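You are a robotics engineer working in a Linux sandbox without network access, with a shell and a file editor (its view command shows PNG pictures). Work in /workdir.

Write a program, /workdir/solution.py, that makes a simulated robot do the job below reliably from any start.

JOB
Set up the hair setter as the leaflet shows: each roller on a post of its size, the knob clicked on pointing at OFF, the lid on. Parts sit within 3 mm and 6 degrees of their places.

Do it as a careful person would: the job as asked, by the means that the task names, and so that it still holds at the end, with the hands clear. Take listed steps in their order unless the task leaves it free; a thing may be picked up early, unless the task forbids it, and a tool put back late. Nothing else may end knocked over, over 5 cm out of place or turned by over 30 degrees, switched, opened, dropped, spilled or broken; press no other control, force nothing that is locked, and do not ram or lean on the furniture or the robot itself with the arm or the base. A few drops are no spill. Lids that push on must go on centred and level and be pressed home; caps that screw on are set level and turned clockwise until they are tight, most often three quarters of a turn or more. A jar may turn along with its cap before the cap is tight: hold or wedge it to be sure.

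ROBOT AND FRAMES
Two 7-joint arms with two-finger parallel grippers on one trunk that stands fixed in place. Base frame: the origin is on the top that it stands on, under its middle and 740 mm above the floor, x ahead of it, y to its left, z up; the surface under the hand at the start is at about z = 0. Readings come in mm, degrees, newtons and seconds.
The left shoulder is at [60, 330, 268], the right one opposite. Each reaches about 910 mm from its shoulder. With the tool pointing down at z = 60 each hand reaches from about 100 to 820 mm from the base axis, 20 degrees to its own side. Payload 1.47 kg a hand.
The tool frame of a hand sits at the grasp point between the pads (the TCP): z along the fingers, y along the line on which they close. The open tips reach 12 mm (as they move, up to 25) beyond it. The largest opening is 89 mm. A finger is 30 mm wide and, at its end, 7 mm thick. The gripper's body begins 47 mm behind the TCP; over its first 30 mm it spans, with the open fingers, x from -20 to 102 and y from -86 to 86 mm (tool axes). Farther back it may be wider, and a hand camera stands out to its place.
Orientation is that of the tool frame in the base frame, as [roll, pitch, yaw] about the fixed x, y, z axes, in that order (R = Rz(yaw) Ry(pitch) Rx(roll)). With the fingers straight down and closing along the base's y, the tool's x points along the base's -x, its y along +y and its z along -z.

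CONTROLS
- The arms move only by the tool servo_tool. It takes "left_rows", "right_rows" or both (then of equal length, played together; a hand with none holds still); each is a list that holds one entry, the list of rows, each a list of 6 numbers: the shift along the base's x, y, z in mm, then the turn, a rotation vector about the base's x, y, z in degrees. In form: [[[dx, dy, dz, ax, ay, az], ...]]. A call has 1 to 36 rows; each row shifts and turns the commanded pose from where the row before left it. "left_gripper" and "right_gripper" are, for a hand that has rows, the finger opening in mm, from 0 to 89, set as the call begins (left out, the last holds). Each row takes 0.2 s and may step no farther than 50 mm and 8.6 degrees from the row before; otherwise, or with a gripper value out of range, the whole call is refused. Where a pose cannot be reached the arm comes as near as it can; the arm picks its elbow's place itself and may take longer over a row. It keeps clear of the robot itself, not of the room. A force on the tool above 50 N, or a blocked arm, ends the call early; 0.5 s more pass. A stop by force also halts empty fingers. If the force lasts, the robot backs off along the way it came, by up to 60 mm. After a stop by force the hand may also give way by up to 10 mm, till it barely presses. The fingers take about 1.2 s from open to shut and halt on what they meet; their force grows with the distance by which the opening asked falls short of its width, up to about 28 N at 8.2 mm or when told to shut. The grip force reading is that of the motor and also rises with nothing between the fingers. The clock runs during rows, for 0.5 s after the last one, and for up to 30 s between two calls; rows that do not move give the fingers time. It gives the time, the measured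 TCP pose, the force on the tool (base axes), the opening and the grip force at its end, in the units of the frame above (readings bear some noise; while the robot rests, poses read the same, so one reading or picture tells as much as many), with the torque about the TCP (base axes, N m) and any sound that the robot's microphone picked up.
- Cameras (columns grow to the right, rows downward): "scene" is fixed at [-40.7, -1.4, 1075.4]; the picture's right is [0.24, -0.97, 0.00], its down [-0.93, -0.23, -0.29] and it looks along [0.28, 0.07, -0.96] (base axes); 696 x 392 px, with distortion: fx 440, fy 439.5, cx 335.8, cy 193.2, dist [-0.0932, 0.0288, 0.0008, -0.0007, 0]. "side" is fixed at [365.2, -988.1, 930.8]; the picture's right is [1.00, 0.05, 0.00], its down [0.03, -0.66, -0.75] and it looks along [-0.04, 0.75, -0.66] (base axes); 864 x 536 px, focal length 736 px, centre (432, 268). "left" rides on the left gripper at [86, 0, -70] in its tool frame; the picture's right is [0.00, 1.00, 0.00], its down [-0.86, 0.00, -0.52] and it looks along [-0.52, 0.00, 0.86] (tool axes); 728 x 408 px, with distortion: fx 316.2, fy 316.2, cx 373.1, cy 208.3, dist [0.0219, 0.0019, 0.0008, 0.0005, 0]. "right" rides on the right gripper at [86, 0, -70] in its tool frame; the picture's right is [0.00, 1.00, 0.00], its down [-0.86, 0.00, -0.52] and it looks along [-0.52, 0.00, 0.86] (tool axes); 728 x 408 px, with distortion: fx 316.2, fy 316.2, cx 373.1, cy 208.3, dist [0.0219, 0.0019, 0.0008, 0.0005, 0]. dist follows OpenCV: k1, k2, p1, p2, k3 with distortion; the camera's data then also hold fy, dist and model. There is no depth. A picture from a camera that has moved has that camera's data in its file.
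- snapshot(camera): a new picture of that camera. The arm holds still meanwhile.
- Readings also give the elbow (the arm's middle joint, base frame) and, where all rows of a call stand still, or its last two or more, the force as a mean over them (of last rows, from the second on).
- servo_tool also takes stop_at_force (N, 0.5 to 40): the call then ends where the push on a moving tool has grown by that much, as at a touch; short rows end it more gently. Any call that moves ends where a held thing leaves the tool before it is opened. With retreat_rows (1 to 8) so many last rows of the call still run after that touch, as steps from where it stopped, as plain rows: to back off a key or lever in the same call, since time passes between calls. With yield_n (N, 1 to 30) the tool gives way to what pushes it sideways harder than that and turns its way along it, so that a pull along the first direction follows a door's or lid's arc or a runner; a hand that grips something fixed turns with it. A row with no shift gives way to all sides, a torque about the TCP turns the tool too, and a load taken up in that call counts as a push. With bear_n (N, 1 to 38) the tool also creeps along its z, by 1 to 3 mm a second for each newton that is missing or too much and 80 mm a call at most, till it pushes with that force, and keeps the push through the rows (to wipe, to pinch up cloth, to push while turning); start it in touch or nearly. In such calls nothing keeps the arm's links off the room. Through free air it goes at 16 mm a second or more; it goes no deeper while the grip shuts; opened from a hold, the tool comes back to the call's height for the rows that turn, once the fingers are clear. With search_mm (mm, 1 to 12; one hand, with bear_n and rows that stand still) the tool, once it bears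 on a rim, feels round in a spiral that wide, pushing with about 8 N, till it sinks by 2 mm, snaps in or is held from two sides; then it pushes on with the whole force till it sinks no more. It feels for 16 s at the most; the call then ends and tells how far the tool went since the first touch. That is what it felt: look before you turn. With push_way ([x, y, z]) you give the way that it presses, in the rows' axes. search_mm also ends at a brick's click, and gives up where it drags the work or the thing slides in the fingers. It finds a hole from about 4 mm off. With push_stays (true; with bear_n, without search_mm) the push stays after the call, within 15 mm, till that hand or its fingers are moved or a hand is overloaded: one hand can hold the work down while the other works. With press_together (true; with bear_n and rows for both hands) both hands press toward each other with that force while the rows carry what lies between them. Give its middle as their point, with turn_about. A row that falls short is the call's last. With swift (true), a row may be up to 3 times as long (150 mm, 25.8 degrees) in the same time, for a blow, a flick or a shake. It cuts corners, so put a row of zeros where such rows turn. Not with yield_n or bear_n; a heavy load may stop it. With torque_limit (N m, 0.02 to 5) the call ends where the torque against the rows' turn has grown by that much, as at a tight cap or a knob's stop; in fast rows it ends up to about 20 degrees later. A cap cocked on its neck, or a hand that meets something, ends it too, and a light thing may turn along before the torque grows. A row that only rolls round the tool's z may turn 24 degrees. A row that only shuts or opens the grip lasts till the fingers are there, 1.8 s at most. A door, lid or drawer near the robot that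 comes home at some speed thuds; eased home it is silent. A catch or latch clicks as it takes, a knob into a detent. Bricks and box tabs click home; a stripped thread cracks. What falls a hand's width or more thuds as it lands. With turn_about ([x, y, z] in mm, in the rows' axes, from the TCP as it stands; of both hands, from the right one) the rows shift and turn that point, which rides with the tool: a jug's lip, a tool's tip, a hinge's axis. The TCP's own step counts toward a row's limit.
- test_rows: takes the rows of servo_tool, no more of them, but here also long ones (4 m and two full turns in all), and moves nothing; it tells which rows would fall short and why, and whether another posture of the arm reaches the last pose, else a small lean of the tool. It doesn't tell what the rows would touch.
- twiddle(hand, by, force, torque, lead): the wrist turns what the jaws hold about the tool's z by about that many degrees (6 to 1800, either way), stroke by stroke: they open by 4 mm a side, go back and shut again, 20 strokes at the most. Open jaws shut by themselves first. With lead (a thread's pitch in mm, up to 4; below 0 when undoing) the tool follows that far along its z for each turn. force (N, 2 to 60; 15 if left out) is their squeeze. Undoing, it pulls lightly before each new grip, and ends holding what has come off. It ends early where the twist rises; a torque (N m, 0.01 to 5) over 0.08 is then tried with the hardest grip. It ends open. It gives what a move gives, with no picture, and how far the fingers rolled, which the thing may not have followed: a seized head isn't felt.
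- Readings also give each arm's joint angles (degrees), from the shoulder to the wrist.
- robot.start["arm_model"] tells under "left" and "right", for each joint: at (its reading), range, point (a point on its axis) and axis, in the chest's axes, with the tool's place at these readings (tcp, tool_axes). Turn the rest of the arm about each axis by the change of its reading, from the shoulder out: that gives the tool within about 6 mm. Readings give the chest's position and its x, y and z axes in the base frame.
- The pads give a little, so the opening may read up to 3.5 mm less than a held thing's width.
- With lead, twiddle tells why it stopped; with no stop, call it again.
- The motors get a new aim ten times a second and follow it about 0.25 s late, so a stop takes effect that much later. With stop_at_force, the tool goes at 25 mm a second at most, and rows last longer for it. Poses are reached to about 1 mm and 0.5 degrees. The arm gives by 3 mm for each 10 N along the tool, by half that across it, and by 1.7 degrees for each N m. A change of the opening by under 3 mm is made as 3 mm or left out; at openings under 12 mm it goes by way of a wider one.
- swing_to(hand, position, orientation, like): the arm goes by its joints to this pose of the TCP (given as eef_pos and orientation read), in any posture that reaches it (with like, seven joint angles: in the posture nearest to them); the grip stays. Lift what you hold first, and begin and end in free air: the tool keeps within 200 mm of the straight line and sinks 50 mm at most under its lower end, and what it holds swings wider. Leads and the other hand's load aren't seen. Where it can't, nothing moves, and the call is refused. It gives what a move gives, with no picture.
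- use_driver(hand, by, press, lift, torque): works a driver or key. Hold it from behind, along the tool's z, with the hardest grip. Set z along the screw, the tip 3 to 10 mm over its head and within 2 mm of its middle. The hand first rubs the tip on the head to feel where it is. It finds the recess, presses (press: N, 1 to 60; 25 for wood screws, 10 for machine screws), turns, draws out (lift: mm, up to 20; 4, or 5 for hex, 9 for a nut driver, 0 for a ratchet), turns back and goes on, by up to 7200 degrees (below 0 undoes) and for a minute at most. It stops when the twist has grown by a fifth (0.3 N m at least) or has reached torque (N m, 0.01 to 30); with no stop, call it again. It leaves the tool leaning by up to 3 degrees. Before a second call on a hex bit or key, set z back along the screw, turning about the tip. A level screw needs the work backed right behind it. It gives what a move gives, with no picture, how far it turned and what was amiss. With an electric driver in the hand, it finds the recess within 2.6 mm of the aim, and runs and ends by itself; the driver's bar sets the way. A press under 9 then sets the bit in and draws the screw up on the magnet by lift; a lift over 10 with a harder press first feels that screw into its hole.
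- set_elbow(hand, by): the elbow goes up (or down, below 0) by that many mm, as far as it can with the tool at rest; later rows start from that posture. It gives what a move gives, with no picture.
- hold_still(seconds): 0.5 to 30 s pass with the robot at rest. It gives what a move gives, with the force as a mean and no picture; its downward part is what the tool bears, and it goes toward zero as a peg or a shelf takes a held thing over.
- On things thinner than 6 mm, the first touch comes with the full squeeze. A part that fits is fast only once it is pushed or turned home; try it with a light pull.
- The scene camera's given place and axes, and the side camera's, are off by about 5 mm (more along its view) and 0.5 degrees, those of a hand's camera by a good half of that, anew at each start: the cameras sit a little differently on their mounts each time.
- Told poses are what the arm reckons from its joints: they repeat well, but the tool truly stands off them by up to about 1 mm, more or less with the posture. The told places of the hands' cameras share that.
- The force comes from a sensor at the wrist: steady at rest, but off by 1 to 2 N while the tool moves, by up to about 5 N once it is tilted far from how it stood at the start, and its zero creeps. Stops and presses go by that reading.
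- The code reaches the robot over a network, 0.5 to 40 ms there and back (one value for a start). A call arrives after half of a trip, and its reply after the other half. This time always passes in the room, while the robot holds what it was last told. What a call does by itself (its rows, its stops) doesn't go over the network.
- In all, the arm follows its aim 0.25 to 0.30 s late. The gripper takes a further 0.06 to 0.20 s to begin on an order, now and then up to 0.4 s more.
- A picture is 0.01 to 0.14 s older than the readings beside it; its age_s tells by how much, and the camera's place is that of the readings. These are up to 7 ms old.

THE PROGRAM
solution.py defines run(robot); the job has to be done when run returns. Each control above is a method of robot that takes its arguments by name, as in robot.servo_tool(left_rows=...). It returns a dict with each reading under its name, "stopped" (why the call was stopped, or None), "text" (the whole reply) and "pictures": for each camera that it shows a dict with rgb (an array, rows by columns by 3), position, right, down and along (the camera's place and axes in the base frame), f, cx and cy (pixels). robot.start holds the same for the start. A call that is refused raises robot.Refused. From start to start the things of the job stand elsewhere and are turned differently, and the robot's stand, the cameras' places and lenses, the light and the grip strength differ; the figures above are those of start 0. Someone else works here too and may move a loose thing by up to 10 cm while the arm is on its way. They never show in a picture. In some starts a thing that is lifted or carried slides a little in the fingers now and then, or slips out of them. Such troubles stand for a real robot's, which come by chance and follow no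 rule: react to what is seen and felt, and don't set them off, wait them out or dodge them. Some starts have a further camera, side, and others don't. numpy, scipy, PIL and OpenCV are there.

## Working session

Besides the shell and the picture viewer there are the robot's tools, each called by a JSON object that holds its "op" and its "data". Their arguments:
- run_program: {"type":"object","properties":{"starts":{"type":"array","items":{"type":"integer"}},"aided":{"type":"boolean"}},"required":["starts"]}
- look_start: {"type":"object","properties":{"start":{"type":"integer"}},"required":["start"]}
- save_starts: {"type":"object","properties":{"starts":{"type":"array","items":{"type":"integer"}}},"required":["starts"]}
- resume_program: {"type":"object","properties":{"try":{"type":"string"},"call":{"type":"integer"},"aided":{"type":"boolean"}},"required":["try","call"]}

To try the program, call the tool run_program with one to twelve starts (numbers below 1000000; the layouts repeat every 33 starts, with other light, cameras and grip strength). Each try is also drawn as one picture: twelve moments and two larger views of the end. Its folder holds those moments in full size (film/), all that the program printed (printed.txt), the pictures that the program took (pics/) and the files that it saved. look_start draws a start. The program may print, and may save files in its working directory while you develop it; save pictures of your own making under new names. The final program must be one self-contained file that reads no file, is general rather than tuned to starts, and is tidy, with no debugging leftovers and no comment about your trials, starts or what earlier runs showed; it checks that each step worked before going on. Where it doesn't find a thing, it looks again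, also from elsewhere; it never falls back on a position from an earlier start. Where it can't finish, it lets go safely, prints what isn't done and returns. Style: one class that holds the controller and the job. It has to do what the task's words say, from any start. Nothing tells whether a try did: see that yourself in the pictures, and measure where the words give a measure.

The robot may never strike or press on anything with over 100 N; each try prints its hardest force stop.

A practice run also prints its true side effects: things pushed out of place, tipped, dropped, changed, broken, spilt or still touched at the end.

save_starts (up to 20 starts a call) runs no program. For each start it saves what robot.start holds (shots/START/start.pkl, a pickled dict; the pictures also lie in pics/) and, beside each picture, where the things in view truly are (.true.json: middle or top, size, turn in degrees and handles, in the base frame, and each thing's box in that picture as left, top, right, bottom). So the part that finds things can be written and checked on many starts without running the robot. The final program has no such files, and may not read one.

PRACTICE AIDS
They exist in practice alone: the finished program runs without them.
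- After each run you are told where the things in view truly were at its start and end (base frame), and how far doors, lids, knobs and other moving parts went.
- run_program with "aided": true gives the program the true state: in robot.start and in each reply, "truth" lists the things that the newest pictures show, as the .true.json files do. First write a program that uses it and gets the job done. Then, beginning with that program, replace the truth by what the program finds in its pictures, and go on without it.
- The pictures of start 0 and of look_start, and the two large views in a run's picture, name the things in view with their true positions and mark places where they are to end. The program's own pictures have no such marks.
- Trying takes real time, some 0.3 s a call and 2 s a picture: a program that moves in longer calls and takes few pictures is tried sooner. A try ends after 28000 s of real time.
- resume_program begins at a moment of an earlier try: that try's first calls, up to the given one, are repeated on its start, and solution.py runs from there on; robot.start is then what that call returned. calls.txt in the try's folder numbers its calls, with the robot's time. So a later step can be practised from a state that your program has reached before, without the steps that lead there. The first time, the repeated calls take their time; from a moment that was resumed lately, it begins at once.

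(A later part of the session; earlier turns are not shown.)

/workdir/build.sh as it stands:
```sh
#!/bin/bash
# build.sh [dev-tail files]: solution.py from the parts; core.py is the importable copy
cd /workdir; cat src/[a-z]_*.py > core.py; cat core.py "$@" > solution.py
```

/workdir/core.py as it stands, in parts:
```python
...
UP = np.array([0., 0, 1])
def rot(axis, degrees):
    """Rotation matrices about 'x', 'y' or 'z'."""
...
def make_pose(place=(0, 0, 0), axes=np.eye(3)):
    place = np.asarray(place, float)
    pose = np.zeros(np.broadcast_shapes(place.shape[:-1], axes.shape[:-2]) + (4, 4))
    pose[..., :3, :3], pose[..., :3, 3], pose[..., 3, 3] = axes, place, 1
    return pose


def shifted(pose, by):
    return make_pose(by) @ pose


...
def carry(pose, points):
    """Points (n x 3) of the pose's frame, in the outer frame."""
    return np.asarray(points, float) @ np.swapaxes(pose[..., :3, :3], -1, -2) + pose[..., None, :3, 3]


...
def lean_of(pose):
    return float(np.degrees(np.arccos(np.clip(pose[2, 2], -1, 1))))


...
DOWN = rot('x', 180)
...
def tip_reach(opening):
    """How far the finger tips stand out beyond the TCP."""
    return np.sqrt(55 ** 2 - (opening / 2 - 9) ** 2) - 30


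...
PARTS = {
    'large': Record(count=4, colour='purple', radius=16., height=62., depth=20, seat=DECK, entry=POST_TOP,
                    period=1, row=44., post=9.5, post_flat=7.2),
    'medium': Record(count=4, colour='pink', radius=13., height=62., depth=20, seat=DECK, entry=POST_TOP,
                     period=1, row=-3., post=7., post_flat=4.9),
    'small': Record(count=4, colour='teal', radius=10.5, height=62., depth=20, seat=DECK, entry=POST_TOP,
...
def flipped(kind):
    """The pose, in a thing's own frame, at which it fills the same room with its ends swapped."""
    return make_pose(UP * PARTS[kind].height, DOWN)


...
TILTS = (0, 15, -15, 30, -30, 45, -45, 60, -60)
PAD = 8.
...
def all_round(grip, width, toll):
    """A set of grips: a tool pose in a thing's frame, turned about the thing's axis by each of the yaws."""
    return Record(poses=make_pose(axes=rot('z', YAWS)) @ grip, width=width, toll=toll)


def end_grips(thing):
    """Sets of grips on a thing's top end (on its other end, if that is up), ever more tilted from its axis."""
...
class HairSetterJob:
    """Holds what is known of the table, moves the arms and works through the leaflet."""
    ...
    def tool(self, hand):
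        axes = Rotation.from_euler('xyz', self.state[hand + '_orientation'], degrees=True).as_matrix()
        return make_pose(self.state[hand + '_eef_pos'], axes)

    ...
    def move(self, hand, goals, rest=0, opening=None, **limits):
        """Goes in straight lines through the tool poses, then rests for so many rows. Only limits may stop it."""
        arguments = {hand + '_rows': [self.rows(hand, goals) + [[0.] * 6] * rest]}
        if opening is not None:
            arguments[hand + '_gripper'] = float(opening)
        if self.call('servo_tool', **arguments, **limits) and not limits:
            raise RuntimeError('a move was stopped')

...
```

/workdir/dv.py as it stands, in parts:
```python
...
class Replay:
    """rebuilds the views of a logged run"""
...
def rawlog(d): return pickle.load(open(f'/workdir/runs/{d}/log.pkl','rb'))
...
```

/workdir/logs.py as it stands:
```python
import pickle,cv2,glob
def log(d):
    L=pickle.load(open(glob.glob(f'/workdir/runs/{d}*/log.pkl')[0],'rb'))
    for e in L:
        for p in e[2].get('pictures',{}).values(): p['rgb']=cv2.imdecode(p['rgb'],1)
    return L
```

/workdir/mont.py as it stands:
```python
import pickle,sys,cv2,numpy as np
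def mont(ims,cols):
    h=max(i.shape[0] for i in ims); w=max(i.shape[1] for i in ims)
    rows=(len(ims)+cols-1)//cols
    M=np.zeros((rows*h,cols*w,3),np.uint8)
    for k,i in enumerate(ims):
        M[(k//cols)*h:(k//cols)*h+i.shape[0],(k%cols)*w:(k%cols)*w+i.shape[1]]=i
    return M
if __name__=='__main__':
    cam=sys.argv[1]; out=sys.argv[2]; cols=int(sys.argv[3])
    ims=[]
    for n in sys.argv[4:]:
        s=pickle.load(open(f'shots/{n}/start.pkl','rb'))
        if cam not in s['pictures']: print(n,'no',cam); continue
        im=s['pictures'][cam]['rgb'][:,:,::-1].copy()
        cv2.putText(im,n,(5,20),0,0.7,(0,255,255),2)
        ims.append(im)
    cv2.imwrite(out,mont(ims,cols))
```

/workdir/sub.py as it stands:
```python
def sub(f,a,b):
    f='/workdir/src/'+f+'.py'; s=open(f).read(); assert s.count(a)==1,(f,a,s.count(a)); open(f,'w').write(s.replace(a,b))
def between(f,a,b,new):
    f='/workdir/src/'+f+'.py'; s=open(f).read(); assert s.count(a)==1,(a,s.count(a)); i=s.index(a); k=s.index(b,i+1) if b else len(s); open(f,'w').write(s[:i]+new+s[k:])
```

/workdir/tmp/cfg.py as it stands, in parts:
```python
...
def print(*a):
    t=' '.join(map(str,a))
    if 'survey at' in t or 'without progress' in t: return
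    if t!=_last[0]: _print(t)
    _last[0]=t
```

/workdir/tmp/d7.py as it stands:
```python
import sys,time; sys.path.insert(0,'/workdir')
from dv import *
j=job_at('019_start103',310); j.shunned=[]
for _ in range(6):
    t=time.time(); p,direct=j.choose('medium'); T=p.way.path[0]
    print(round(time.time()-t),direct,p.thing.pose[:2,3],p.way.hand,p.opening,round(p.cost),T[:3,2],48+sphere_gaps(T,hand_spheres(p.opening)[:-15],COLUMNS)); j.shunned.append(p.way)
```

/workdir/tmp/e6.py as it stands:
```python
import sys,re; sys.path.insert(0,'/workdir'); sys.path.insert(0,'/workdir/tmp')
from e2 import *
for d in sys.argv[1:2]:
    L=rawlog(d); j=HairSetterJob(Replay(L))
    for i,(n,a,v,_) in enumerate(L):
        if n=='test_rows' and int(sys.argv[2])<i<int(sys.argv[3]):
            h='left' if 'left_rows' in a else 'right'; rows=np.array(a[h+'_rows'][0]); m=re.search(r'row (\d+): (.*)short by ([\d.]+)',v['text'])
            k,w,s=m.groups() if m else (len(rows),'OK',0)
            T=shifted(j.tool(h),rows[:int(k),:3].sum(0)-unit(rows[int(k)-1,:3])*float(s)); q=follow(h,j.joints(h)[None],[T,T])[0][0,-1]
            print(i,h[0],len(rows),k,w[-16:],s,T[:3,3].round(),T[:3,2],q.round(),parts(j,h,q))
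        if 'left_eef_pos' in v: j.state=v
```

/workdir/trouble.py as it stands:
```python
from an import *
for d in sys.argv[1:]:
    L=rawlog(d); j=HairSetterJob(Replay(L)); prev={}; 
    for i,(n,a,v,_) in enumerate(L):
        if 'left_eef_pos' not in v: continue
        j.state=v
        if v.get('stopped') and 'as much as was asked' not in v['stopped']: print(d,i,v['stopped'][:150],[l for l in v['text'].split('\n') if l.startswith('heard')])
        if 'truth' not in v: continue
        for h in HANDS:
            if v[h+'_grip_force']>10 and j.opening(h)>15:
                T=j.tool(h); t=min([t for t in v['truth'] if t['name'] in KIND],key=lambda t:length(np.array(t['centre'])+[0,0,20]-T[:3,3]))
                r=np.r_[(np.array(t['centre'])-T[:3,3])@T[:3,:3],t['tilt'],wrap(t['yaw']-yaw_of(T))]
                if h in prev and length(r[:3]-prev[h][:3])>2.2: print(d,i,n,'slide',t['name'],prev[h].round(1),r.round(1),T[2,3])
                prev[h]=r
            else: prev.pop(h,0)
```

{"op": "run_program", "data": {"starts": [136,163,164,138,133,141,143,144,152,161,154,148], "aided": true}}

```text
start 136: the program ran to its end; ended at 705 s after 483 calls; force stops 0; side effects: none; picture: runs/020_start136/film.png
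truly, at the start (base frame, mm): hair setter base middle [243.0, 6.0, 46.0], turned 170.0 degrees; large roller middle [444.0, 311.0, 31.0], turned -157.0 degrees; large roller middle [472.0, 396.0, 31.0], turned -83.0 degrees; large roller middle [349.0, 182.0, 31.0], turned -54.0 degrees; large roller middle [241.0, 418.0, 31.0], turned 56.0 degrees; medium roller middle [113.0, 258.0, 31.0], turned 39.0 degrees; medium roller middle [336.0, 248.0, 31.0], turned -47.0 degrees; medium roller middle [249.0, 284.0, 31.0], turned -63.0 degrees; medium roller middle [341.0, 488.0, 31.0], turned 111.0 degrees; small roller middle [197.0, 176.0, 31.0], turned 11.0 degrees; small roller middle [411.0, 218.0, 31.0], turned 147.0 degrees; small roller middle [314.0, 319.0, 31.0], turned -96.0 degrees; small roller middle [452.0, 120.0, 31.0], turned -20.0 degrees; clip holder middle [181.0, -151.0, 21.0], turned -86.0 degrees; setter lid middle [382.0, -406.0, 48.0], turned -132.0 degrees; heat knob middle [272.0, -239.0, 9.0], turned -89.0 degrees
truly, at the end (base frame, mm): hair setter base middle [243.0, 6.0, 46.0], turned 170.0 degrees; large roller middle [339.0, -56.0, 73.0], turned 106.0 degrees; large roller middle [203.0, -32.0, 73.0], turned -138.0 degrees; large roller middle [294.0, -48.0, 73.0], turned -64.0 degrees; large roller middle [249.0, -39.0, 73.0], turned 16.0 degrees; medium roller middle [211.0, 15.0, 73.0], turned 169.0 degrees; medium roller middle [347.0, -9.0, 73.0], turned -57.0 degrees; medium roller middle [302.0, -1.0, 73.0], turned -102.0 degrees; medium roller middle [257.0, 7.0, 73.0], turned 26.0 degrees; small roller middle [219.0, 56.0, 73.0], turned 30.0 degrees; small roller middle [309.0, 40.0, 73.0], turned 133.0 degrees; small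 roller middle [263.0, 48.0, 73.0], turned -106.0 degrees; small roller middle [354.0, 33.0, 73.0], turned -15.0 degrees; clip holder middle [135.0, -15.0, 63.0], turned 172.0 degrees; setter lid middle [279.0, 1.0, 90.0], turned -10.0 degrees; heat knob middle [148.0, 63.0, 52.0], turned 172.0 degrees
Looking again: the fingers have met something.
  survey at 350 250.4
Looking again: the fingers have no room round a medium roller.
  survey at 416 327.5
Looking again: the fingers have met something.
  survey at 479 394.6
Looking again: a clip holder is not where it was.
  survey at 735 626.1
t 705.2 real 792

start 163: the program ran to its end; ended at 455 s after 339 calls; force stops 0; side effects: none; picture: runs/020_start163/film.png
truly, at the start (base frame, mm): hair setter base middle [281.0, 55.0, 46.0], turned -37.0 degrees; large roller middle [434.0, 256.0, 31.0], turned -70.0 degrees; large roller middle [438.0, 359.0, 31.0], turned -102.0 degrees; large roller middle [192.0, 246.0, 31.0], turned -6.0 degrees; large roller middle [183.0, 385.0, 31.0], turned -93.0 degrees; medium roller middle [243.0, 312.0, 31.0], turned -145.0 degrees; medium roller middle [320.0, 235.0, 31.0], turned -94.0 degrees; medium roller middle [296.0, 394.0, 31.0], turned -151.0 degrees; medium roller middle [441.0, 453.0, 31.0], turned 150.0 degrees; small roller middle [256.0, 258.0, 31.0], turned -109.0 degrees; small roller middle [374.0, 447.0, 31.0], turned 108.0 degrees; small roller middle [382.0, 319.0, 31.0], turned -72.0 degrees; small roller middle [494.0, 126.0, 31.0], turned -151.0 degrees; clip holder middle [158.0, -192.0, 21.0], turned 158.0 degrees; setter lid middle [377.0, -387.0, 48.0], turned 35.0 degrees; heat knob middle [277.0, -157.0, 9.0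], turned -125.0 degrees
truly, at the end (base frame, mm): hair setter base middle [281.0, 55.0, 46.0], turned -37.0 degrees; large roller middle [297.0, 98.0, 73.0], turned -93.0 degrees; large roller middle [334.0, 70.0, 73.0], turned 100.0 degrees; large roller middle [224.0, 155.0, 73.0], turned -44.0 degrees; large roller middle [261.0, 126.0, 73.0], turned -85.0 degrees; medium roller middle [268.0, 61.0, 73.0], turned 148.0 degrees; medium roller middle [195.0, 117.0, 73.0], turned -87.0 degrees; medium roller middle [232.0, 89.0, 73.0], turned -158.0 degrees; medium roller middle [305.0, 33.0, 73.0], turned 22.0 degrees; small roller middle [170.0, 84.0, 73.0], turned -57.0 degrees; small roller middle [206.0, 55.0, 73.0], turned 101.0 degrees; small roller middle [243.0, 28.0, 73.0], turned -79.0 degrees; small roller middle [279.0, 0.0, 73.0], turned -148.0 degrees; clip holder middle [387.0, 25.0, 63.0], turned -36.0 degrees; setter lid middle [252.0, 78.0, 90.0], turned 142.0 degrees; heat knob middle [338.0, -39.0, 52.0], turned -37.0 degrees
t 454.9 real 500

start 164: the program ran to its end; ended at 462 s after 337 calls; force stops 0; side effects: none; picture: runs/020_start164/film.png
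truly, at the start (base frame, mm): hair setter base middle [303.0, 67.0, 46.0], turned 85.0 degrees; large roller middle [417.0, 329.0, 31.0], turned -174.0 degrees; large roller middle [487.0, 462.0, 31.0], turned -13.0 degrees; large roller middle [279.0, 336.0, 31.0], turned 117.0 degrees; large roller middle [112.0, 464.0, 31.0], turned -131.0 degrees; medium roller middle [316.0, 455.0, 31.0], turned -53.0 degrees; medium roller middle [215.0, 283.0, 31.0], turned 1.0 degrees; medium roller middle [186.0, 414.0, 31.0], turned 62.0 degrees; medium roller middle [256.0, 554.0, 31.0], turned 89.0 degrees; small roller middle [107.0, 228.0, 31.0], turned 39.0 degrees; small roller middle [473.0, 341.0, 31.0], turned 132.0 degrees; small roller middle [254.0, 248.0, 31.0], turned -179.0 degrees; small roller middle [356.0, 257.0, 31.0], turned -83.0 degrees; clip holder middle [108.0, 73.0, 21.0], turned 8.0 degrees; setter lid middle [458.0, -202.0, 48.0], turned 167.0 degrees; heat knob middle [193.0, -140.0, 9.0], turned -164.0 degrees
truly, at the end (base frame, mm): hair setter base middle [303.0, 67.0, 46.0], turned 85.0 degrees; large roller middle [263.0, 103.0, 73.0], turned 167.0 degrees; large roller middle [258.0, 57.0, 73.0], turned -63.0 degrees; large roller middle [255.0, 12.0, 73.0], turned 112.0 degrees; large roller middle [251.0, -35.0, 73.0], turned 73.0 degrees; medium roller middle [309.0, 99.0, 73.0], turned -178.0 degrees; medium roller middle [305.0, 53.0, 73.0], turned -43.0 degrees; medium roller middle [298.0, -39.0, 73.0], turned -3.0 degrees; medium roller middle [302.0, 7.0, 73.0], turned 9.0 degrees; small roller middle [343.0, 4.0, 73.0], turned 94.0 degrees; small roller middle [340.0, -42.0, 73.0], turned 68.0 degrees; small roller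 middle [351.0, 96.0, 73.0], turned 148.0 degrees; small roller middle [347.0, 50.0, 73.0], turned -86.0 degrees; clip holder middle [272.0, 173.0, 63.0], turned 86.0 degrees; setter lid middle [301.0, 32.0, 90.0], turned -95.0 degrees; heat knob middle [351.0, 166.0, 52.0], turned 86.0 degrees
t 462.4 real 492

start 138: the program ran to its end; ended at 463 s after 336 calls; force stops 0; side effects: none; picture: runs/020_start138/film.png
truly, at the start (base frame, mm): hair setter base middle [290.0, -69.0, 46.0], turned -97.0 degrees; large roller middle [412.0, 252.0, 31.0], turned -22.0 degrees; large roller middle [361.0, 386.0, 31.0], turned -90.0 degrees; large roller middle [158.0, 178.0, 31.0], turned -78.0 degrees; large roller middle [154.0, 437.0, 31.0], turned 177.0 degrees; medium roller middle [24.0, 189.0, 31.0], turned -116.0 degrees; medium roller middle [291.0, 125.0, 31.0], turned -2.0 degrees; medium roller middle [122.0, 236.0, 31.0], turned 55.0 degrees; medium roller middle [269.0, 309.0, 31.0], turned 49.0 degrees; small roller middle [79.0, 14.0, 31.0], turned -80.0 degrees; small roller middle [223.0, 238.0, 31.0], turned 154.0 degrees; small roller middle [287.0, 194.0, 31.0], turned -89.0 degrees; small roller middle [269.0, 240.0, 31.0], turned 78.0 degrees; clip holder middle [92.0, -129.0, 21.0], turned 147.0 degrees; setter lid middle [402.0, -447.0, 48.0], turned -102.0 degrees; heat knob middle [192.0, -403.0, 9.0], turned 86.0 degrees
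truly, at the end (base frame, mm): hair setter base middle [290.0, -69.0, 46.0], turned -97.0 degrees; large roller middle [346.0, 30.0, 73.0], turned -44.0 degrees; large roller middle [341.0, -16.0, 73.0], turned -126.0 degrees; large roller middle [329.0, -106.0, 73.0], turned -145.0 degrees; large roller middle [335.0, -61.0, 73.0], turned 50.0 degrees; medium roller middle [284.0, -101.0, 73.0], turned -138.0 degrees; medium roller middle [299.0, 36.0, 73.0], turned -9.0 degrees; medium roller middle [294.0, -9.0, 73.0], turned -12.0 degrees; medium roller middle [288.0, -56.0, 73.0], turned 42.0 degrees; small roller middle [242.0, -96.0, 73.0], turned -117.0 degrees; small roller middle [258.0, 41.0, 73.0], turned 102.0 degrees; small roller middle [252.0, -5.0, 73.0], turned -140.0 degrees; small roller middle [247.0, -50.0, 73.0], turned 117.0 degrees; clip holder middle [318.0, -177.0, 63.0], turned -96.0 degrees; setter lid middle [295.0, -33.0, 90.0], turned -97.0 degrees; heat knob middle [238.0, -166.0, 52.0], turned -97.0 degrees
t 462.9 real 535

start 133: the program ran to its end; ended at 464 s after 335 calls; force stops 0; side effects: none; picture: runs/020_start133/film.png
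truly, at the start (base frame, mm): hair setter base middle [227.0, -30.0, 46.0], turned 171.0 degrees; large roller middle [376.0, 127.0, 31.0], turned -52.0 degrees; large roller middle [439.0, 314.0, 31.0], turned 140.0 degrees; large roller middle [211.0, 239.0, 31.0], turned -107.0 degrees; large roller middle [232.0, 418.0, 31.0], turned -175.0 degrees; medium roller middle [77.0, 238.0, 31.0], turned 16.0 degrees; medium roller middle [255.0, 119.0, 31.0], turned -20.0 degrees; medium roller middle [271.0, 359.0, 31.0], turned 62.0 degrees; medium roller middle [289.0, 522.0, 31.0], turned -16.0 degrees; small roller middle [216.0, 179.0, 31.0], turned 31.0 degrees; small roller middle [369.0, 288.0, 31.0], turned -95.0 degrees; small roller middle [284.0, 274.0, 31.0], turned -76.0 degrees; small roller middle [430.0, 167.0, 31.0], turned 27.0 degrees; clip holder middle [233.0, -250.0, 21.0], turned 42.0 degrees; setter lid middle [426.0, -388.0, 48.0], turned 10.0 degrees; heat knob middle [276.0, -406.0, 9.0], turned -165.0 degrees
truly, at the end (base frame, mm): hair setter base middle [227.0, -30.0, 46.0], turned 171.0 degrees; large roller middle [188.0, -69.0, 73.0], turned -76.0 degrees; large roller middle [323.0, -91.0, 73.0], turned 117.0 degrees; large roller middle [279.0, -83.0, 73.0], turned -131.0 degrees; large roller middle [232.0, -76.0, 73.0], turned 145.0 degrees; medium roller middle [240.0, -29.0, 73.0], turned -8.0 degrees; medium roller middle [195.0, -22.0, 73.0], turned -59.0 degrees; medium roller middle [286.0, -37.0, 73.0], turned -52.0 degrees; medium roller middle [331.0, -44.0, 73.0], turned 170.0 degrees; small roller middle [247.0, 13.0, 73.0], turned 37.0 degrees; small roller middle [338.0, -2.0, 73.0], turned -165.0 degrees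; small roller middle [201.0, 20.0, 73.0], turned -70.0 degrees; small roller middle [292.0, 5.0, 73.0], turned -27.0 degrees; clip holder middle [118.0, -53.0, 63.0], turned 173.0 degrees; setter lid middle [263.0, -35.0, 90.0], turned -9.0 degrees; heat knob middle [132.0, 26.0, 52.0], turned 170.0 degrees
t 463.5 real 502

start 141: the program ran to its end; ended at 446 s after 335 calls; force stops 0; side effects: none; picture: runs/020_start141/film.png
truly, at the start (base frame, mm): hair setter base middle [287.0, 177.0, 46.0], turned -178.0 degrees; large roller middle [384.0, 579.0, 31.0], turned 33.0 degrees; large roller middle [543.0, 625.0, 31.0], turned -120.0 degrees; large roller middle [105.0, 493.0, 31.0], turned -76.0 degrees; large roller middle [66.0, 602.0, 31.0], turned -100.0 degrees; medium roller middle [212.0, 649.0, 31.0], turned -171.0 degrees; medium roller middle [208.0, 343.0, 31.0], turned 75.0 degrees; medium roller middle [250.0, 594.0, 31.0], turned 42.0 degrees; medium roller middle [236.0, 703.0, 31.0], turned -99.0 degrees; small roller middle [171.0, 463.0, 31.0], turned -166.0 degrees; small roller middle [436.0, 596.0, 31.0], turned 44.0 degrees; small roller middle [311.0, 405.0, 31.0], turned 63.0 degrees; small roller middle [308.0, 479.0, 31.0], turned -69.0 degrees; clip holder middle [97.0, 9.0, 21.0], turned -154.0 degrees; setter lid middle [349.0, -91.0, 48.0], turned -66.0 degrees; heat knob middle [47.0, 125.0, 9.0], turned 16.0 degrees
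truly, at the end (base frame, mm): hair setter base middle [287.0, 177.0, 46.0], turned -178.0 degrees; large roller middle [347.0, 134.0, 73.0], turned -25.0 degrees; large roller middle [393.0, 135.0, 73.0], turned -148.0 degrees; large roller middle [255.0, 132.0, 73.0], turned -135.0 degrees; large roller middle [302.0, 133.0, 73.0], turned 156.0 degrees; medium roller middle [300.0, 181.0, 73.0], turned 103.0 degrees; medium roller middle [254.0, 179.0, 73.0], turned 16.0 degrees; medium roller middle [392.0, 183.0, 73.0], turned -106.0 degrees; medium roller middle [346.0, 182.0, 73.0], turned -143.0 degrees; small roller middle [253.0, 221.0, 73.0], turned 76.0 degrees; small roller middle [391.0, 225.0, 73.0], turned -44.0 degrees; small roller middle [299.0, 222.0, 73.0], turned -10.0 degrees; small roller middle [345.0, 223.0, 73.0], turned -157.0 degrees; clip holder middle [184.0, 133.0, 63.0], turned -179.0 degrees; setter lid middle [324.0, 177.0, 90.0], turned 2.0 degrees; heat knob middle [183.0, 214.0, 52.0], turned -179.0 degrees
t 445.9 real 505

start 143: the program ran to its end; ended at 490 s after 350 calls; force stops 0; side effects: none; picture: runs/020_start143/film.png
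truly, at the start (base frame, mm): hair setter base middle [336.0, -122.0, 46.0], turned -92.0 degrees; large roller middle [405.0, 69.0, 31.0], turned -80.0 degrees; large roller middle [250.0, 295.0, 31.0], turned -110.0 degrees; large roller middle [100.0, 160.0, 31.0], turned -6.0 degrees; large roller middle [254.0, 433.0, 31.0], turned -163.0 degrees; medium roller middle [182.0, 174.0, 31.0], turned -27.0 degrees; medium roller middle [273.0, 83.0, 31.0], turned -72.0 degrees; medium roller middle [302.0, 232.0, 31.0], turned 34.0 degrees; medium roller middle [184.0, 235.0, 31.0], turned 63.0 degrees; small roller middle [83.0, -39.0, 31.0], turned 161.0 degrees; small roller middle [426.0, 207.0, 31.0], turned 117.0 degrees; small roller middle [279.0, 130.0, 31.0], turned -152.0 degrees; small roller middle [373.0, 148.0, 31.0], turned -4.0 degrees; clip holder middle [159.0, -16.0, 21.0], turned -129.0 degrees; setter lid middle [419.0, -441.0, 48.0], turned 176.0 degrees; heat knob middle [300.0, -297.0, 9.0], turned -101.0 degrees
truly, at the end (base frame, mm): hair setter base middle [336.0, -122.0, 46.0], turned -92.0 degrees; large roller middle [384.0, -18.0, 73.0], turned -82.0 degrees; large roller middle [382.0, -64.0, 73.0], turned -172.0 degrees; large roller middle [379.0, -157.0, 73.0], turned -38.0 degrees; large roller middle [381.0, -111.0, 73.0], turned -179.0 degrees; medium roller middle [336.0, -63.0, 73.0], turned -89.0 degrees; medium roller middle [337.0, -17.0, 73.0], turned -89.0 degrees; medium roller middle [334.0, -109.0, 73.0], turned -13.0 degrees; medium roller middle [332.0, -154.0, 73.0], turned 61.0 degrees; small roller middle [292.0, -108.0, 73.0], turned -156.0 degrees; small roller middle [290.0, -154.0, 73.0], turned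 39.0 degrees; small roller middle [295.0, -15.0, 73.0], turned -140.0 degrees; small roller middle [294.0, -61.0, 73.0], turned 26.0 degrees; clip holder middle [373.0, -227.0, 63.0], turned -93.0 degrees; setter lid middle [337.0, -85.0, 90.0], turned -92.0 degrees; heat knob middle [293.0, -223.0, 52.0], turned -93.0 degrees
Looking again: a large roller is not where it was.
  survey at 131 87.0
t 489.6 real 546

start 144: the program ran to its end; ended at 445 s after 336 calls; force stops 0; side effects: none; picture: runs/020_start144/film.png
truly, at the start (base frame, mm): hair setter base middle [233.0, -90.0, 46.0], turned 165.0 degrees; large roller middle [402.0, 247.0, 31.0], turned -164.0 degrees; large roller middle [291.0, 308.0, 31.0], turned 106.0 degrees; large roller middle [209.0, 254.0, 31.0], turned -99.0 degrees; large roller middle [96.0, 239.0, 31.0], turned -81.0 degrees; medium roller middle [113.0, 187.0, 31.0], turned -155.0 degrees; medium roller middle [365.0, 150.0, 31.0], turned 3.0 degrees; medium roller middle [412.0, 174.0, 31.0], turned 103.0 degrees; medium roller middle [212.0, 332.0, 31.0], turned -66.0 degrees; small roller middle [91.0, 91.0, 31.0], turned 35.0 degrees; small roller middle [435.0, 298.0, 31.0], turned -110.0 degrees; small roller middle [324.0, 217.0, 31.0], turned 170.0 degrees; small roller middle [264.0, 204.0, 31.0], turned -34.0 degrees; clip holder middle [294.0, -342.0, 21.0], turned 124.0 degrees; setter lid middle [429.0, -364.0, 48.0], turned -92.0 degrees; heat knob middle [224.0, -305.0, 9.0], turned -173.0 degrees
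truly, at the end (base frame, mm): hair setter base middle [233.0, -90.0, 46.0], turned 165.0 degrees; large roller middle [324.0, -160.0, 73.0], turned 165.0 degrees; large roller middle [279.0, -148.0, 73.0], turned -15.0 degrees; large roller middle [234.0, -135.0, 73.0], turned -175.0 degrees; large roller middle [190.0, -124.0, 73.0], turned 145.0 degrees; medium roller middle [246.0, -91.0, 73.0], turned -65.0 degrees; medium roller middle [292.0, -102.0, 73.0], turned -26.0 degrees; medium roller middle [202.0, -78.0, 73.0], turned 58.0 degrees; medium roller middle [335.0, -115.0, 73.0], turned -82.0 degrees; small roller middle [257.0, -50.0, 73.0], turned 19.0 degrees; small roller middle [346.0, -74.0, 73.0], turned 175.0 degrees; small roller middle [302.0, -63.0, 73.0], turned 141.0 degrees; small roller middle [214.0, -38.0, 73.0], turned -79.0 degrees; clip holder middle [123.0, -102.0, 63.0], turned 165.0 degrees; setter lid middle [268.0, -99.0, 90.0], turned -15.0 degrees; heat knob middle [144.0, -25.0, 52.0], turned 166.0 degrees
t 445.4 real 507

start 152: the program ran to its end; ended at 554 s after 394 calls; force stops 0; side effects: none; picture: runs/020_start152/film.png
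truly, at the start (base frame, mm): hair setter base middle [332.0, -38.0, 46.0], turned -84.0 degrees; large roller middle [375.0, 303.0, 31.0], turned 82.0 degrees; large roller middle [219.0, 396.0, 31.0], turned 169.0 degrees; large roller middle [165.0, 160.0, 31.0], turned -70.0 degrees; large roller middle [130.0, 403.0, 31.0], turned 93.0 degrees; medium roller middle [216.0, 239.0, 31.0], turned -176.0 degrees; medium roller middle [278.0, 256.0, 31.0], turned -68.0 degrees; medium roller middle [186.0, 285.0, 31.0], turned 28.0 degrees; medium roller middle [271.0, 341.0, 31.0], turned -27.0 degrees; small roller middle [343.0, 152.0, 31.0], turned -110.0 degrees; small roller middle [469.0, 352.0, 31.0], turned -60.0 degrees; small roller middle [325.0, 296.0, 31.0], turned 87.0 degrees; small roller middle [274.0, 205.0, 31.0], turned -91.0 degrees; clip holder middle [116.0, -111.0, 21.0], turned 88.0 degrees; setter lid middle [421.0, -377.0, 48.0], turned 101.0 degrees; heat knob middle [177.0, -280.0, 9.0], turned -32.0 degrees
truly, at the end (base frame, mm): hair setter base middle [332.0, -38.0, 46.0], turned -84.0 degrees; large roller middle [365.0, 71.0, 73.0], turned 70.0 degrees; large roller middle [370.0, 26.0, 73.0], turned 175.0 degrees; large roller middle [375.0, -20.0, 73.0], turned -124.0 degrees; large roller middle [379.0, -67.0, 73.0], turned -36.0 degrees; medium roller middle [323.0, 20.0, 73.0], turned 160.0 degrees; medium roller middle [318.0, 66.0, 73.0], turned -47.0 degrees; medium roller middle [333.0, -71.0, 73.0], turned 30.0 degrees; medium roller middle [328.0, -26.0, 73.0], turned -37.0 degrees; small roller middle [281.0, 16.0, 73.0], turned -133.0 degrees; small roller middle [291.0, -76.0, 73.0], turned -73.0 degrees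; small roller middle [285.0, -30.0, 73.0], turned 20.0 degrees; small roller middle [276.0, 62.0, 73.0], turned -85.0 degrees; clip holder middle [383.0, -136.0, 63.0], turned -83.0 degrees; setter lid middle [329.0, -2.0, 90.0], turned 96.0 degrees; heat knob middle [303.0, -145.0, 52.0], turned -84.0 degrees
Looking again: the medium roller has left the fingers.
  survey at 279 188.7
Looking again: the clip holder has left the fingers.
  survey at 616 476.4
t 553.8 real 635

start 161: the program ran to its end; ended at 448 s after 329 calls; force stops 0; side effects: none; picture: runs/020_start161/film.png
truly, at the start (base frame, mm): hair setter base middle [249.0, -20.0, 46.0], turned 24.0 degrees; large roller middle [385.0, 151.0, 31.0], turned -107.0 degrees; large roller middle [489.0, 393.0, 31.0], turned 15.0 degrees; large roller middle [281.0, 312.0, 31.0], turned -7.0 degrees; large roller middle [323.0, 441.0, 31.0], turned 123.0 degrees; medium roller middle [426.0, 334.0, 31.0], turned -57.0 degrees; medium roller middle [441.0, 179.0, 31.0], turned -54.0 degrees; medium roller middle [375.0, 385.0, 31.0], turned -70.0 degrees; medium roller middle [371.0, 492.0, 31.0], turned -39.0 degrees; small roller middle [157.0, 230.0, 31.0], turned -136.0 degrees; small roller middle [381.0, 226.0, 31.0], turned 152.0 degrees; small roller middle [218.0, 160.0, 31.0], turned -86.0 degrees; small roller middle [415.0, 280.0, 31.0], turned -103.0 degrees; clip holder middle [72.0, -221.0, 21.0], turned -12.0 degrees; setter lid middle [341.0, -327.0, 48.0], turned 100.0 degrees; heat knob middle [171.0, -240.0, 9.0], turned 34.0 degrees
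truly, at the end (base frame, mm): hair setter base middle [249.0, -20.0, 46.0], turned 24.0 degrees; large roller middle [262.0, 34.0, 73.0], turned -84.0 degrees; large roller middle [219.0, 16.0, 73.0], turned -111.0 degrees; large roller middle [135.0, -21.0, 73.0], turned -43.0 degrees; large roller middle [177.0, -2.0, 73.0], turned -18.0 degrees; medium roller middle [154.0, -64.0, 73.0], turned -123.0 degrees; medium roller middle [280.0, -9.0, 73.0], turned -60.0 degrees; medium roller middle [196.0, -47.0, 73.0], turned 119.0 degrees; medium roller middle [238.0, -28.0, 73.0], turned -105.0 degrees; small roller middle [212.0, -85.0, 73.0], turned -157.0 degrees; small roller middle [297.0, -48.0, 73.0], turned 101.0 degrees; small roller middle [255.0, -66.0, 73.0], turned -108.0 degrees; small roller middle [171.0, -103.0, 73.0], turned 145.0 degrees; clip holder middle [327.0, 59.0, 63.0], turned 21.0 degrees; setter lid middle [216.0, -35.0, 90.0], turned -157.0 degrees; heat knob middle [359.0, -15.0, 52.0], turned 22.0 degrees
t 447.7 real 492

start 154: the program ran to its end; ended at 495 s after 351 calls; force stops 0; side effects: none; picture: runs/020_start154/film.png
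truly, at the start (base frame, mm): hair setter base middle [310.0, -81.0, 46.0], turned -14.0 degrees; large roller middle [435.0, 124.0, 31.0], turned -76.0 degrees; large roller middle [300.0, 270.0, 31.0], turned 100.0 degrees; large roller middle [90.0, 52.0, 31.0], turned 60.0 degrees; large roller middle [235.0, 307.0, 31.0], turned -47.0 degrees; medium roller middle [113.0, 139.0, 31.0], turned -77.0 degrees; medium roller middle [450.0, 68.0, 31.0], turned -104.0 degrees; medium roller middle [237.0, 248.0, 31.0], turned 89.0 degrees; medium roller middle [242.0, 391.0, 31.0], turned -156.0 degrees; small roller middle [87.0, -8.0, 31.0], turned 101.0 degrees; small roller middle [359.0, 182.0, 31.0], turned -49.0 degrees; small roller middle [269.0, 111.0, 31.0], turned -79.0 degrees; small roller middle [396.0, 66.0, 31.0], turned -70.0 degrees; clip holder middle [323.0, -280.0, 21.0], turned -143.0 degrees; setter lid middle [434.0, -467.0, 48.0], turned -50.0 degrees; heat knob middle [257.0, -446.0, 9.0], turned 165.0 degrees
truly, at the end (base frame, mm): hair setter base middle [310.0, -82.0, 46.0], turned -14.0 degrees; large roller middle [352.0, -46.0, 73.0], turned -103.0 degrees; large roller middle [308.0, -35.0, 73.0], turned 146.0 degrees; large roller middle [219.0, -14.0, 73.0], turned 77.0 degrees; large roller middle [263.0, -24.0, 73.0], turned -16.0 degrees; medium roller middle [207.0, -59.0, 73.0], turned -122.0 degrees; medium roller middle [341.0, -93.0, 73.0], turned -119.0 degrees; medium roller middle [252.0, -70.0, 73.0], turned 16.0 degrees; medium roller middle [297.0, -81.0, 73.0], turned -140.0 degrees; small roller middle [197.0, -100.0, 73.0], turned 161.0 degrees; small roller middle [287.0, -122.0, 73.0], turned -63.0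 degrees; small roller middle [331.0, -133.0, 73.0], turned -123.0 degrees; small roller middle [242.0, -111.0, 73.0], turned -99.0 degrees; clip holder middle [419.0, -67.0, 63.0], turned -15.0 degrees; setter lid middle [275.0, -72.0, 90.0], turned -14.0 degrees; heat knob middle [400.0, -145.0, 52.0], turned -16.0 degrees
Looking again: a large roller is not where it was.
  survey at 164 110.9
t 495.1 real 548

start 148: the program ran to its end; ended at 462 s after 345 calls; force stops 0; side effects: none; picture: runs/020_start148/film.png
truly, at the start (base frame, mm): hair setter base middle [258.0, -14.0, 46.0], turned -1.0 degrees; large roller middle [399.0, 305.0, 31.0], turned 172.0 degrees; large roller middle [398.0, 369.0, 31.0], turned -90.0 degrees; large roller middle [229.0, 191.0, 31.0], turned -131.0 degrees; large roller middle [168.0, 405.0, 31.0], turned -68.0 degrees; medium roller middle [213.0, 247.0, 31.0], turned -53.0 degrees; medium roller middle [309.0, 154.0, 31.0], turned -83.0 degrees; medium roller middle [239.0, 307.0, 31.0], turned -124.0 degrees; medium roller middle [243.0, 409.0, 31.0], turned 34.0 degrees; small roller middle [143.0, 187.0, 31.0], turned 116.0 degrees; small roller middle [342.0, 317.0, 31.0], turned -19.0 degrees; small roller middle [337.0, 268.0, 31.0], turned 86.0 degrees; small roller middle [287.0, 222.0, 31.0], turned 6.0 degrees; clip holder middle [359.0, -236.0, 21.0], turned -117.0 degrees; setter lid middle [530.0, -410.0, 48.0], turned -121.0 degrees; heat knob middle [199.0, -346.0, 9.0], turned 161.0 degrees
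truly, at the end (base frame, mm): hair setter base middle [258.0, -14.0, 46.0], turned -1.0 degrees; large roller middle [246.0, 30.0, 73.0], turned 171.0 degrees; large roller middle [199.0, 31.0, 73.0], turned -105.0 degrees; large roller middle [292.0, 30.0, 73.0], turned -147.0 degrees; large roller middle [153.0, 32.0, 73.0], turned -83.0 degrees; medium roller middle [153.0, -15.0, 73.0], turned -23.0 degrees; medium roller middle [244.0, -16.0, 73.0], turned -84.0 degrees; medium roller middle [291.0, -17.0, 73.0], turned -94.0 degrees; medium roller middle [199.0, -15.0, 73.0], turned -26.0 degrees; small roller middle [198.0, -57.0, 73.0], turned 75.0 degrees; small roller middle [244.0, -58.0, 73.0], turned -34.0 degrees; small roller middle [290.0, -59.0, 73.0], turned 59.0 degrees; small roller middle [152.0, -58.0, 73.0], turned -24.0 degrees; clip holder middle [361.0, 25.0, 63.0], turned 0.0 degrees; setter lid middle [222.0, -12.0, 90.0], turned -1.0 degrees; heat knob middle [360.0, -55.0, 52.0], turned -2.0 degrees
t 462.3 real 526
```

```bash
cd /workdir; python tmp/e6.py 020_start136 300 560; python - <<'E'
from dv import *
L=rawlog('020_start136')
for i in (346,347,348,349,476,477,478):
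    n,a,v,_=L[i]
    if n=='servo_tool': print(i,v['stopped'],v['text'][:420].replace('\n',' | '))
E
```

```text
317 l 6 6 e robot's body;  8.0 [119. 248.  72.] [-0.25  0.43 -0.87] [-55. -34.  -2. 175.   0.  69.   3.] T1L7:36 self4:37 T0L7:112 T5L7:133
324 l 6 6 e robot's body;  6.0 [118. 249.  70.] [-0.25  0.44 -0.86] [-76. -35.  23. 174.  13.  70.  -9.] T1L7:35 self4:37 T0L7:110 T5L7:133
331 l 6 6 e robot's body;  8.0 [119. 248.  72.] [-0.25  0.43 -0.87] [-36. -36. -26. 174. -13.  70.  14.] T1L7:36 self4:37 T0L7:112 T5L7:133
342 r 6 6 OK 0 [118. 248.  62.] [-0.36  0.61 -0.71] [ 69.  26.  12. 120.  93.  23.  52.] L7oth2:54 T1L7:64 T7L4:99 T0L7:103
387 l 6 6 e robot's body;  5.0 [121. 246.  66.] [-0.35  0.61 -0.71] [-55. -10.  -2. 163.   1.  71.   1.] T1L7:66 self4:70 T0L7:108 T5L7:116
398 r 6 5 e robot's body;  14.0 [142. 250. 103.] [-0.49  0.14 -0.86] [72. 32.  0. 98. 37. 58. 65.] L7oth2:25 T1L7:49 T0L7:139 T2L2:148
406 r 6 6 e robot's body;  11.0 [126. 244.  70.] [-0.5   0.5  -0.71] [  74.   27.   -0.  116.   77.   40. -125.] L7oth2:16 T1L7:28 T0L7:113 T5L4:139
415 l 6 6 e robot's body;  5.0 [118. 249.  69.] [-0.26  0.43 -0.86] [-104.  -51.   59.  172.   36.   81.  -29.] T1L7:35 self4:37 T0L7:109 T5L7:134
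453 l 6 6 e robot's body;  30.0 [133. 248.  91.] [-0.44  0.25 -0.86] [-74. -44.  41. 171.  18.  76. -28.] self4:43 T1L7:45 T0L7:131 T2L2:148
463 r 6 5 e robot's body;  14.0 [142. 250. 103.] [-0.48  0.13 -0.87] [50. 34. 26. 99. 20. 52. 75.] L7oth2:25 T1L7:48 T0L7:139 T2L2:148
471 r 6 6 OK 0 [118. 247.  62.] [-0.36  0.61 -0.71] [ 67.  27.  14. 120.  93.  22.  52.] L7oth2:53 T1L7:64 T7L4:99 T0L7:104
517 l 6 6 e robot's body;  10.0 [127. 245.  69.] [-0.5   0.5  -0.71] [-111.  -24.   69.  162.   17.   75.  160.] self4:27 T1L7:28 T0L7:113 T5L7:143
524 l 6 6 OK 0 [120. 248.  62.] [-0.35  0.61 -0.71] [-131.  -40.   82.  161.   33.   82.  149.] T1L7:21 self4:22 T0L7:103 T5L7:119
538 l 5 5 OK 0 [216.  27. 105.] [-0.29 -0.64 -0.71] [-50. -15.   6. 163. -74.  42. 132.] self4:65 T1L4:99 T5L7:123 T0L2:148
559 l 6 6 OK 0 [411. 219.  67.] [-0.  0. -1.] [-24.  -2.   7. 149.   1.  32.  72.] self4:144 T0L2:148 T1L2:148 T2L2:148
348 None t: 248.7 | left_eef_pos: [232.3, 330.0, 790.2] | left_orientation: [179.9, -54.7, 0.0] | left_wrist_force: [-0.1, 2.0, 1.2] | left_torque: [-0.17, 0.14, -0.23] | left_opening: 40.0 | left_grip_force: 0.1 | left_joint angles: [0.5, -39.6, 0.0, 64.4, -0.3, 100.5, 0.2] | left_elbow: [-85.9, 330.9, 527.0] | right_eef_pos: [119.5, 246.5, 63.8] | right_orientation: [-179.8, 45.1, -59.7] | right_wrist_force: [-0.8, -0.6, -0.2] | right_torque: [0.0
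349 None t: 250.4 | left_eef_pos: [232.3, 329.9, 790.2] | left_orientation: [179.9, -54.7, 0.0] | left_wrist_force: [0.0, 1.9, 1.1] | left_torque: [-0.16, 0.14, -0.22] | left_opening: 40.0 | left_grip_force: 0.1 | left_joint angles: [0.5, -39.6, 0.0, 64.4, -0.3, 100.5, 0.2] | left_elbow: [-85.9, 330.9, 527.0] | right_eef_pos: [138.6, 212.0, 200.7] | right_orientation: [179.8, 45.1, -60.3] | right_wrist_force: [-0.7, -0.5, -0.4] | right_torque: [0.09
477 None t: 392.1 | left_eef_pos: [232.4, 329.9, 790.4] | left_orientation: [179.9, -54.8, -0.1] | left_wrist_force: [0.0, 1.4, 1.9] | left_torque: [-0.13, 0.24, -0.17] | left_opening: 40.0 | left_grip_force: 0.1 | left_joint angles: [0.3, -39.7, -0.1, 64.6, -0.1, 100.3, 0.0] | left_elbow: [-87.0, 331.0, 526.8] | right_eef_pos: [120.1, 245.8, 64.6] | right_orientation: [180.0, 45.1, -59.7] | right_wrist_force: [-0.9, -0.5, -0.3] | right_torque: [0.0
478 None t: 394.6 | left_eef_pos: [232.4, 329.9, 790.4] | left_orientation: [179.9, -54.8, -0.1] | left_wrist_force: [0.2, 1.6, 1.9] | left_torque: [-0.15, 0.25, -0.19] | left_opening: 40.0 | left_grip_force: 0.0 | left_joint angles: [0.3, -39.7, -0.1, 64.6, -0.1, 100.3, 0.0] | left_elbow: [-87.0, 331.0, 526.8] | right_eef_pos: [138.8, 211.5, 199.4] | right_orientation: [180.0, 45.1, -59.7] | right_wrist_force: [-0.9, -0.4, -0.3] | right_torque: [0.
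```

```bash
cd /workdir; cat > tmp/ed.py <<'E'
import sys; sys.path.insert(0,'/workdir')
from sub import *
between('e_plan','def end_grips','def side_grips','''def end_grips(thing):
    """Sets of grips on a thing's top end (on its other end, if that is up), ever more tilted from its axis.

    Tilted fingers may stay back from the axis: to clear the table under a lying thing, or what stands behind it."""
    part, lean = PARTS[thing.kind], lean_of(thing.pose)
    variants = [(tilt, 0) for tilt in TILTS]
    if lean <= 50 and part.depth >= 20:
        variants += [(tilt, 7) for tilt in TILTS[1:7]]
    for tilt, back in variants:
        toll = abs(abs(tilt) - 50) if lean > 50 else abs(tilt) * (.6 + abs(tilt) / 75) + 3 * back
        pad = make_pose(UP * (part.height - part.depth + PAD), DOWN @ rot('y', tilt))
        corners = carry(pad, [[15, 0, PAD], [-15, 0, PAD]])
        if lean > 50:
            back = max(0, np.abs(corners[:, 0]).max() + 3 - part.radius)
        shift = [-np.sign(tilt) * back, 0, max(0, 4 - corners[:, 2].min())]
        grip = shifted(pad @ make_pose([0, 0, PAD - tip_reach(2 * part.radius)]), shift)
        yield all_round(flipped(thing.kind) @ grip if lean >= 115 else grip, 2 * part.radius, toll)


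''')
E
python tmp/ed.py; ./build.sh rec.py dbg_tail.py; export OMP_NUM_THREADS=1; python tmp/d7.py & python fake.py 4 1 12 6 8; wait; python trouble.py $(cd runs; ls -d 019* 020* 015* 014*) | grep -v slide | cut -c1-200
```

```text
3 True [112.82 258.29] left 40.0 113 [-0.25  0.43 -0.87] 81.13314508462162
4 True [112.82 258.29] right 40.0 129 [-0.35  0.61 -0.71] 82.3170156686215
3 True [112.82 258.29] left 40.0 133 [-0.25  0.43 -0.87] 81.13314508462162
3 True [112.82 258.29] right 40.0 135 [-0.35  0.35 -0.87] 80.19818414800889
3 True [112.82 258.29] left 40.0 150 [-0.25  0.43 -0.87] 81.13314508462162
3 True [112.82 258.29] right 40.0 153 [-0.48  0.13 -0.87] 68.59040146188055
4 cpu 25 swings 47 85s l l l l15 l l r l30 l l r l l l l r 
1 cpu 28 swings 48 92s l l r l15 l l l15 l30 l l r r r15 r l r 
12 cpu 28 swings 47 82s l l r l30 l l r15 l15 l l l l l l l15 r 
6 cpu 51 swings 49 89s l l l15 l15 l l15 l15 l30 l r r r30 l15 l l15 r 
8 cpu 31 swings 45 80s l l l l15 l r r l15 l l l l l l r15 r 
014_start22 38 stopped in row 6 (left hand): the held thing left the tool; the commanded pose is now the measured one []
019_start103 759 stopped (left hand): the held thing left the tool; the commanded pose is now the measured one ['heard: thud']
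019_start158 140 stopped (left hand): the held thing left the tool; the commanded pose is now the measured one ['heard: thud']
019_start159 435 stopped in row 6 (left hand): the held thing left the tool; the commanded pose is now the measured one ['heard: thud']
019_start160 55 stopped in row 5 (left hand): the held thing left the tool; the commanded pose is now the measured one []
020_start152 277 stopped in row 6 (right hand): the held thing left the tool; the commanded pose is now the measured one []
020_start152 614 stopped in row 5 (left hand): the held thing left the tool; the commanded pose is now the measured one []
```

```bash
cd /workdir; cat > tmp/e11.py <<'E'
import sys,glob; sys.path.insert(0,'/workdir')
from dv import *
for p in sorted(glob.glob('runs/0[12]*/log.pkl')):
    d=p.split('/')[1]
    try: L=rawlog(d); j=HairSetterJob(Replay(L))
    except Exception: continue
    S=None
    for i,(n,a,v,_) in enumerate(L):
        if n=='note' and 'job' in a and a['job'].get('setter') is not None: S=a['job']['setter']
        if 'left_eef_pos' in v:
            j.state=v
            if 'held thing left' in (v.get('stopped') or ''):
                h='left' if 'left hand' in v['stopped'] else 'right'; print(d,i,n,j.tool(h)[:3,3].round(),'in setter frame',(np.linalg.inv(S)@j.tool(h))[:2,3].round())
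E
python tmp/e11.py
```

```text
014_start22 38 servo_tool [435. 124. 180.] in setter frame [104. 231.]
016_start3 1050 servo_tool [ 399. -460.   74.] in setter frame [564.  83.]
016_start5 286 servo_tool [361.  39. 124.] in setter frame [ 81. 198.]
016_start8 952 swing_to [275.  28. 242.] in setter frame [ 22. 139.]
017_start10 112 swing_to [344. 245. 201.] in setter frame [-477. -141.]
017_start10 414 servo_tool [294.  83. 205.] in setter frame [-308. -145.]
017_start10 507 servo_tool [482. 261.  98.] in setter frame [-530.  -12.]
017_start10 1288 swing_to [ 230. -492.  203.] in setter frame [264. -52.]
017_start13 664 swing_to [393.  64. 240.] in setter frame [203. -19.]
017_start5 370 servo_tool [146. 514. 183.] in setter frame [ 178. -316.]
018_start103 293 swing_to [328. 154. 224.] in setter frame [ -23. -161.]
018_start103 1146 servo_tool [377. 213. 182.] in setter frame [ -61. -228.]
018_start115 110 servo_tool [398. 305. 205.] in setter frame [172. 320.]
019_start103 759 swing_to [318. 263. 206.] in setter frame [   5. -266.]
019_start158 140 swing_to [383. 136. 206.] in setter frame [ 44. 178.]
019_start159 435 servo_tool [457. 103. 205.] in setter frame [198. 132.]
019_start160 55 servo_tool [433. 126. 197.] in setter frame [ 88. 245.]
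020_start152 277 servo_tool [215. 240. 185.] in setter frame [-252.  -87.]
020_start152 614 servo_tool [ 117. -112.  175.] in setter frame [  87. -222.]
```

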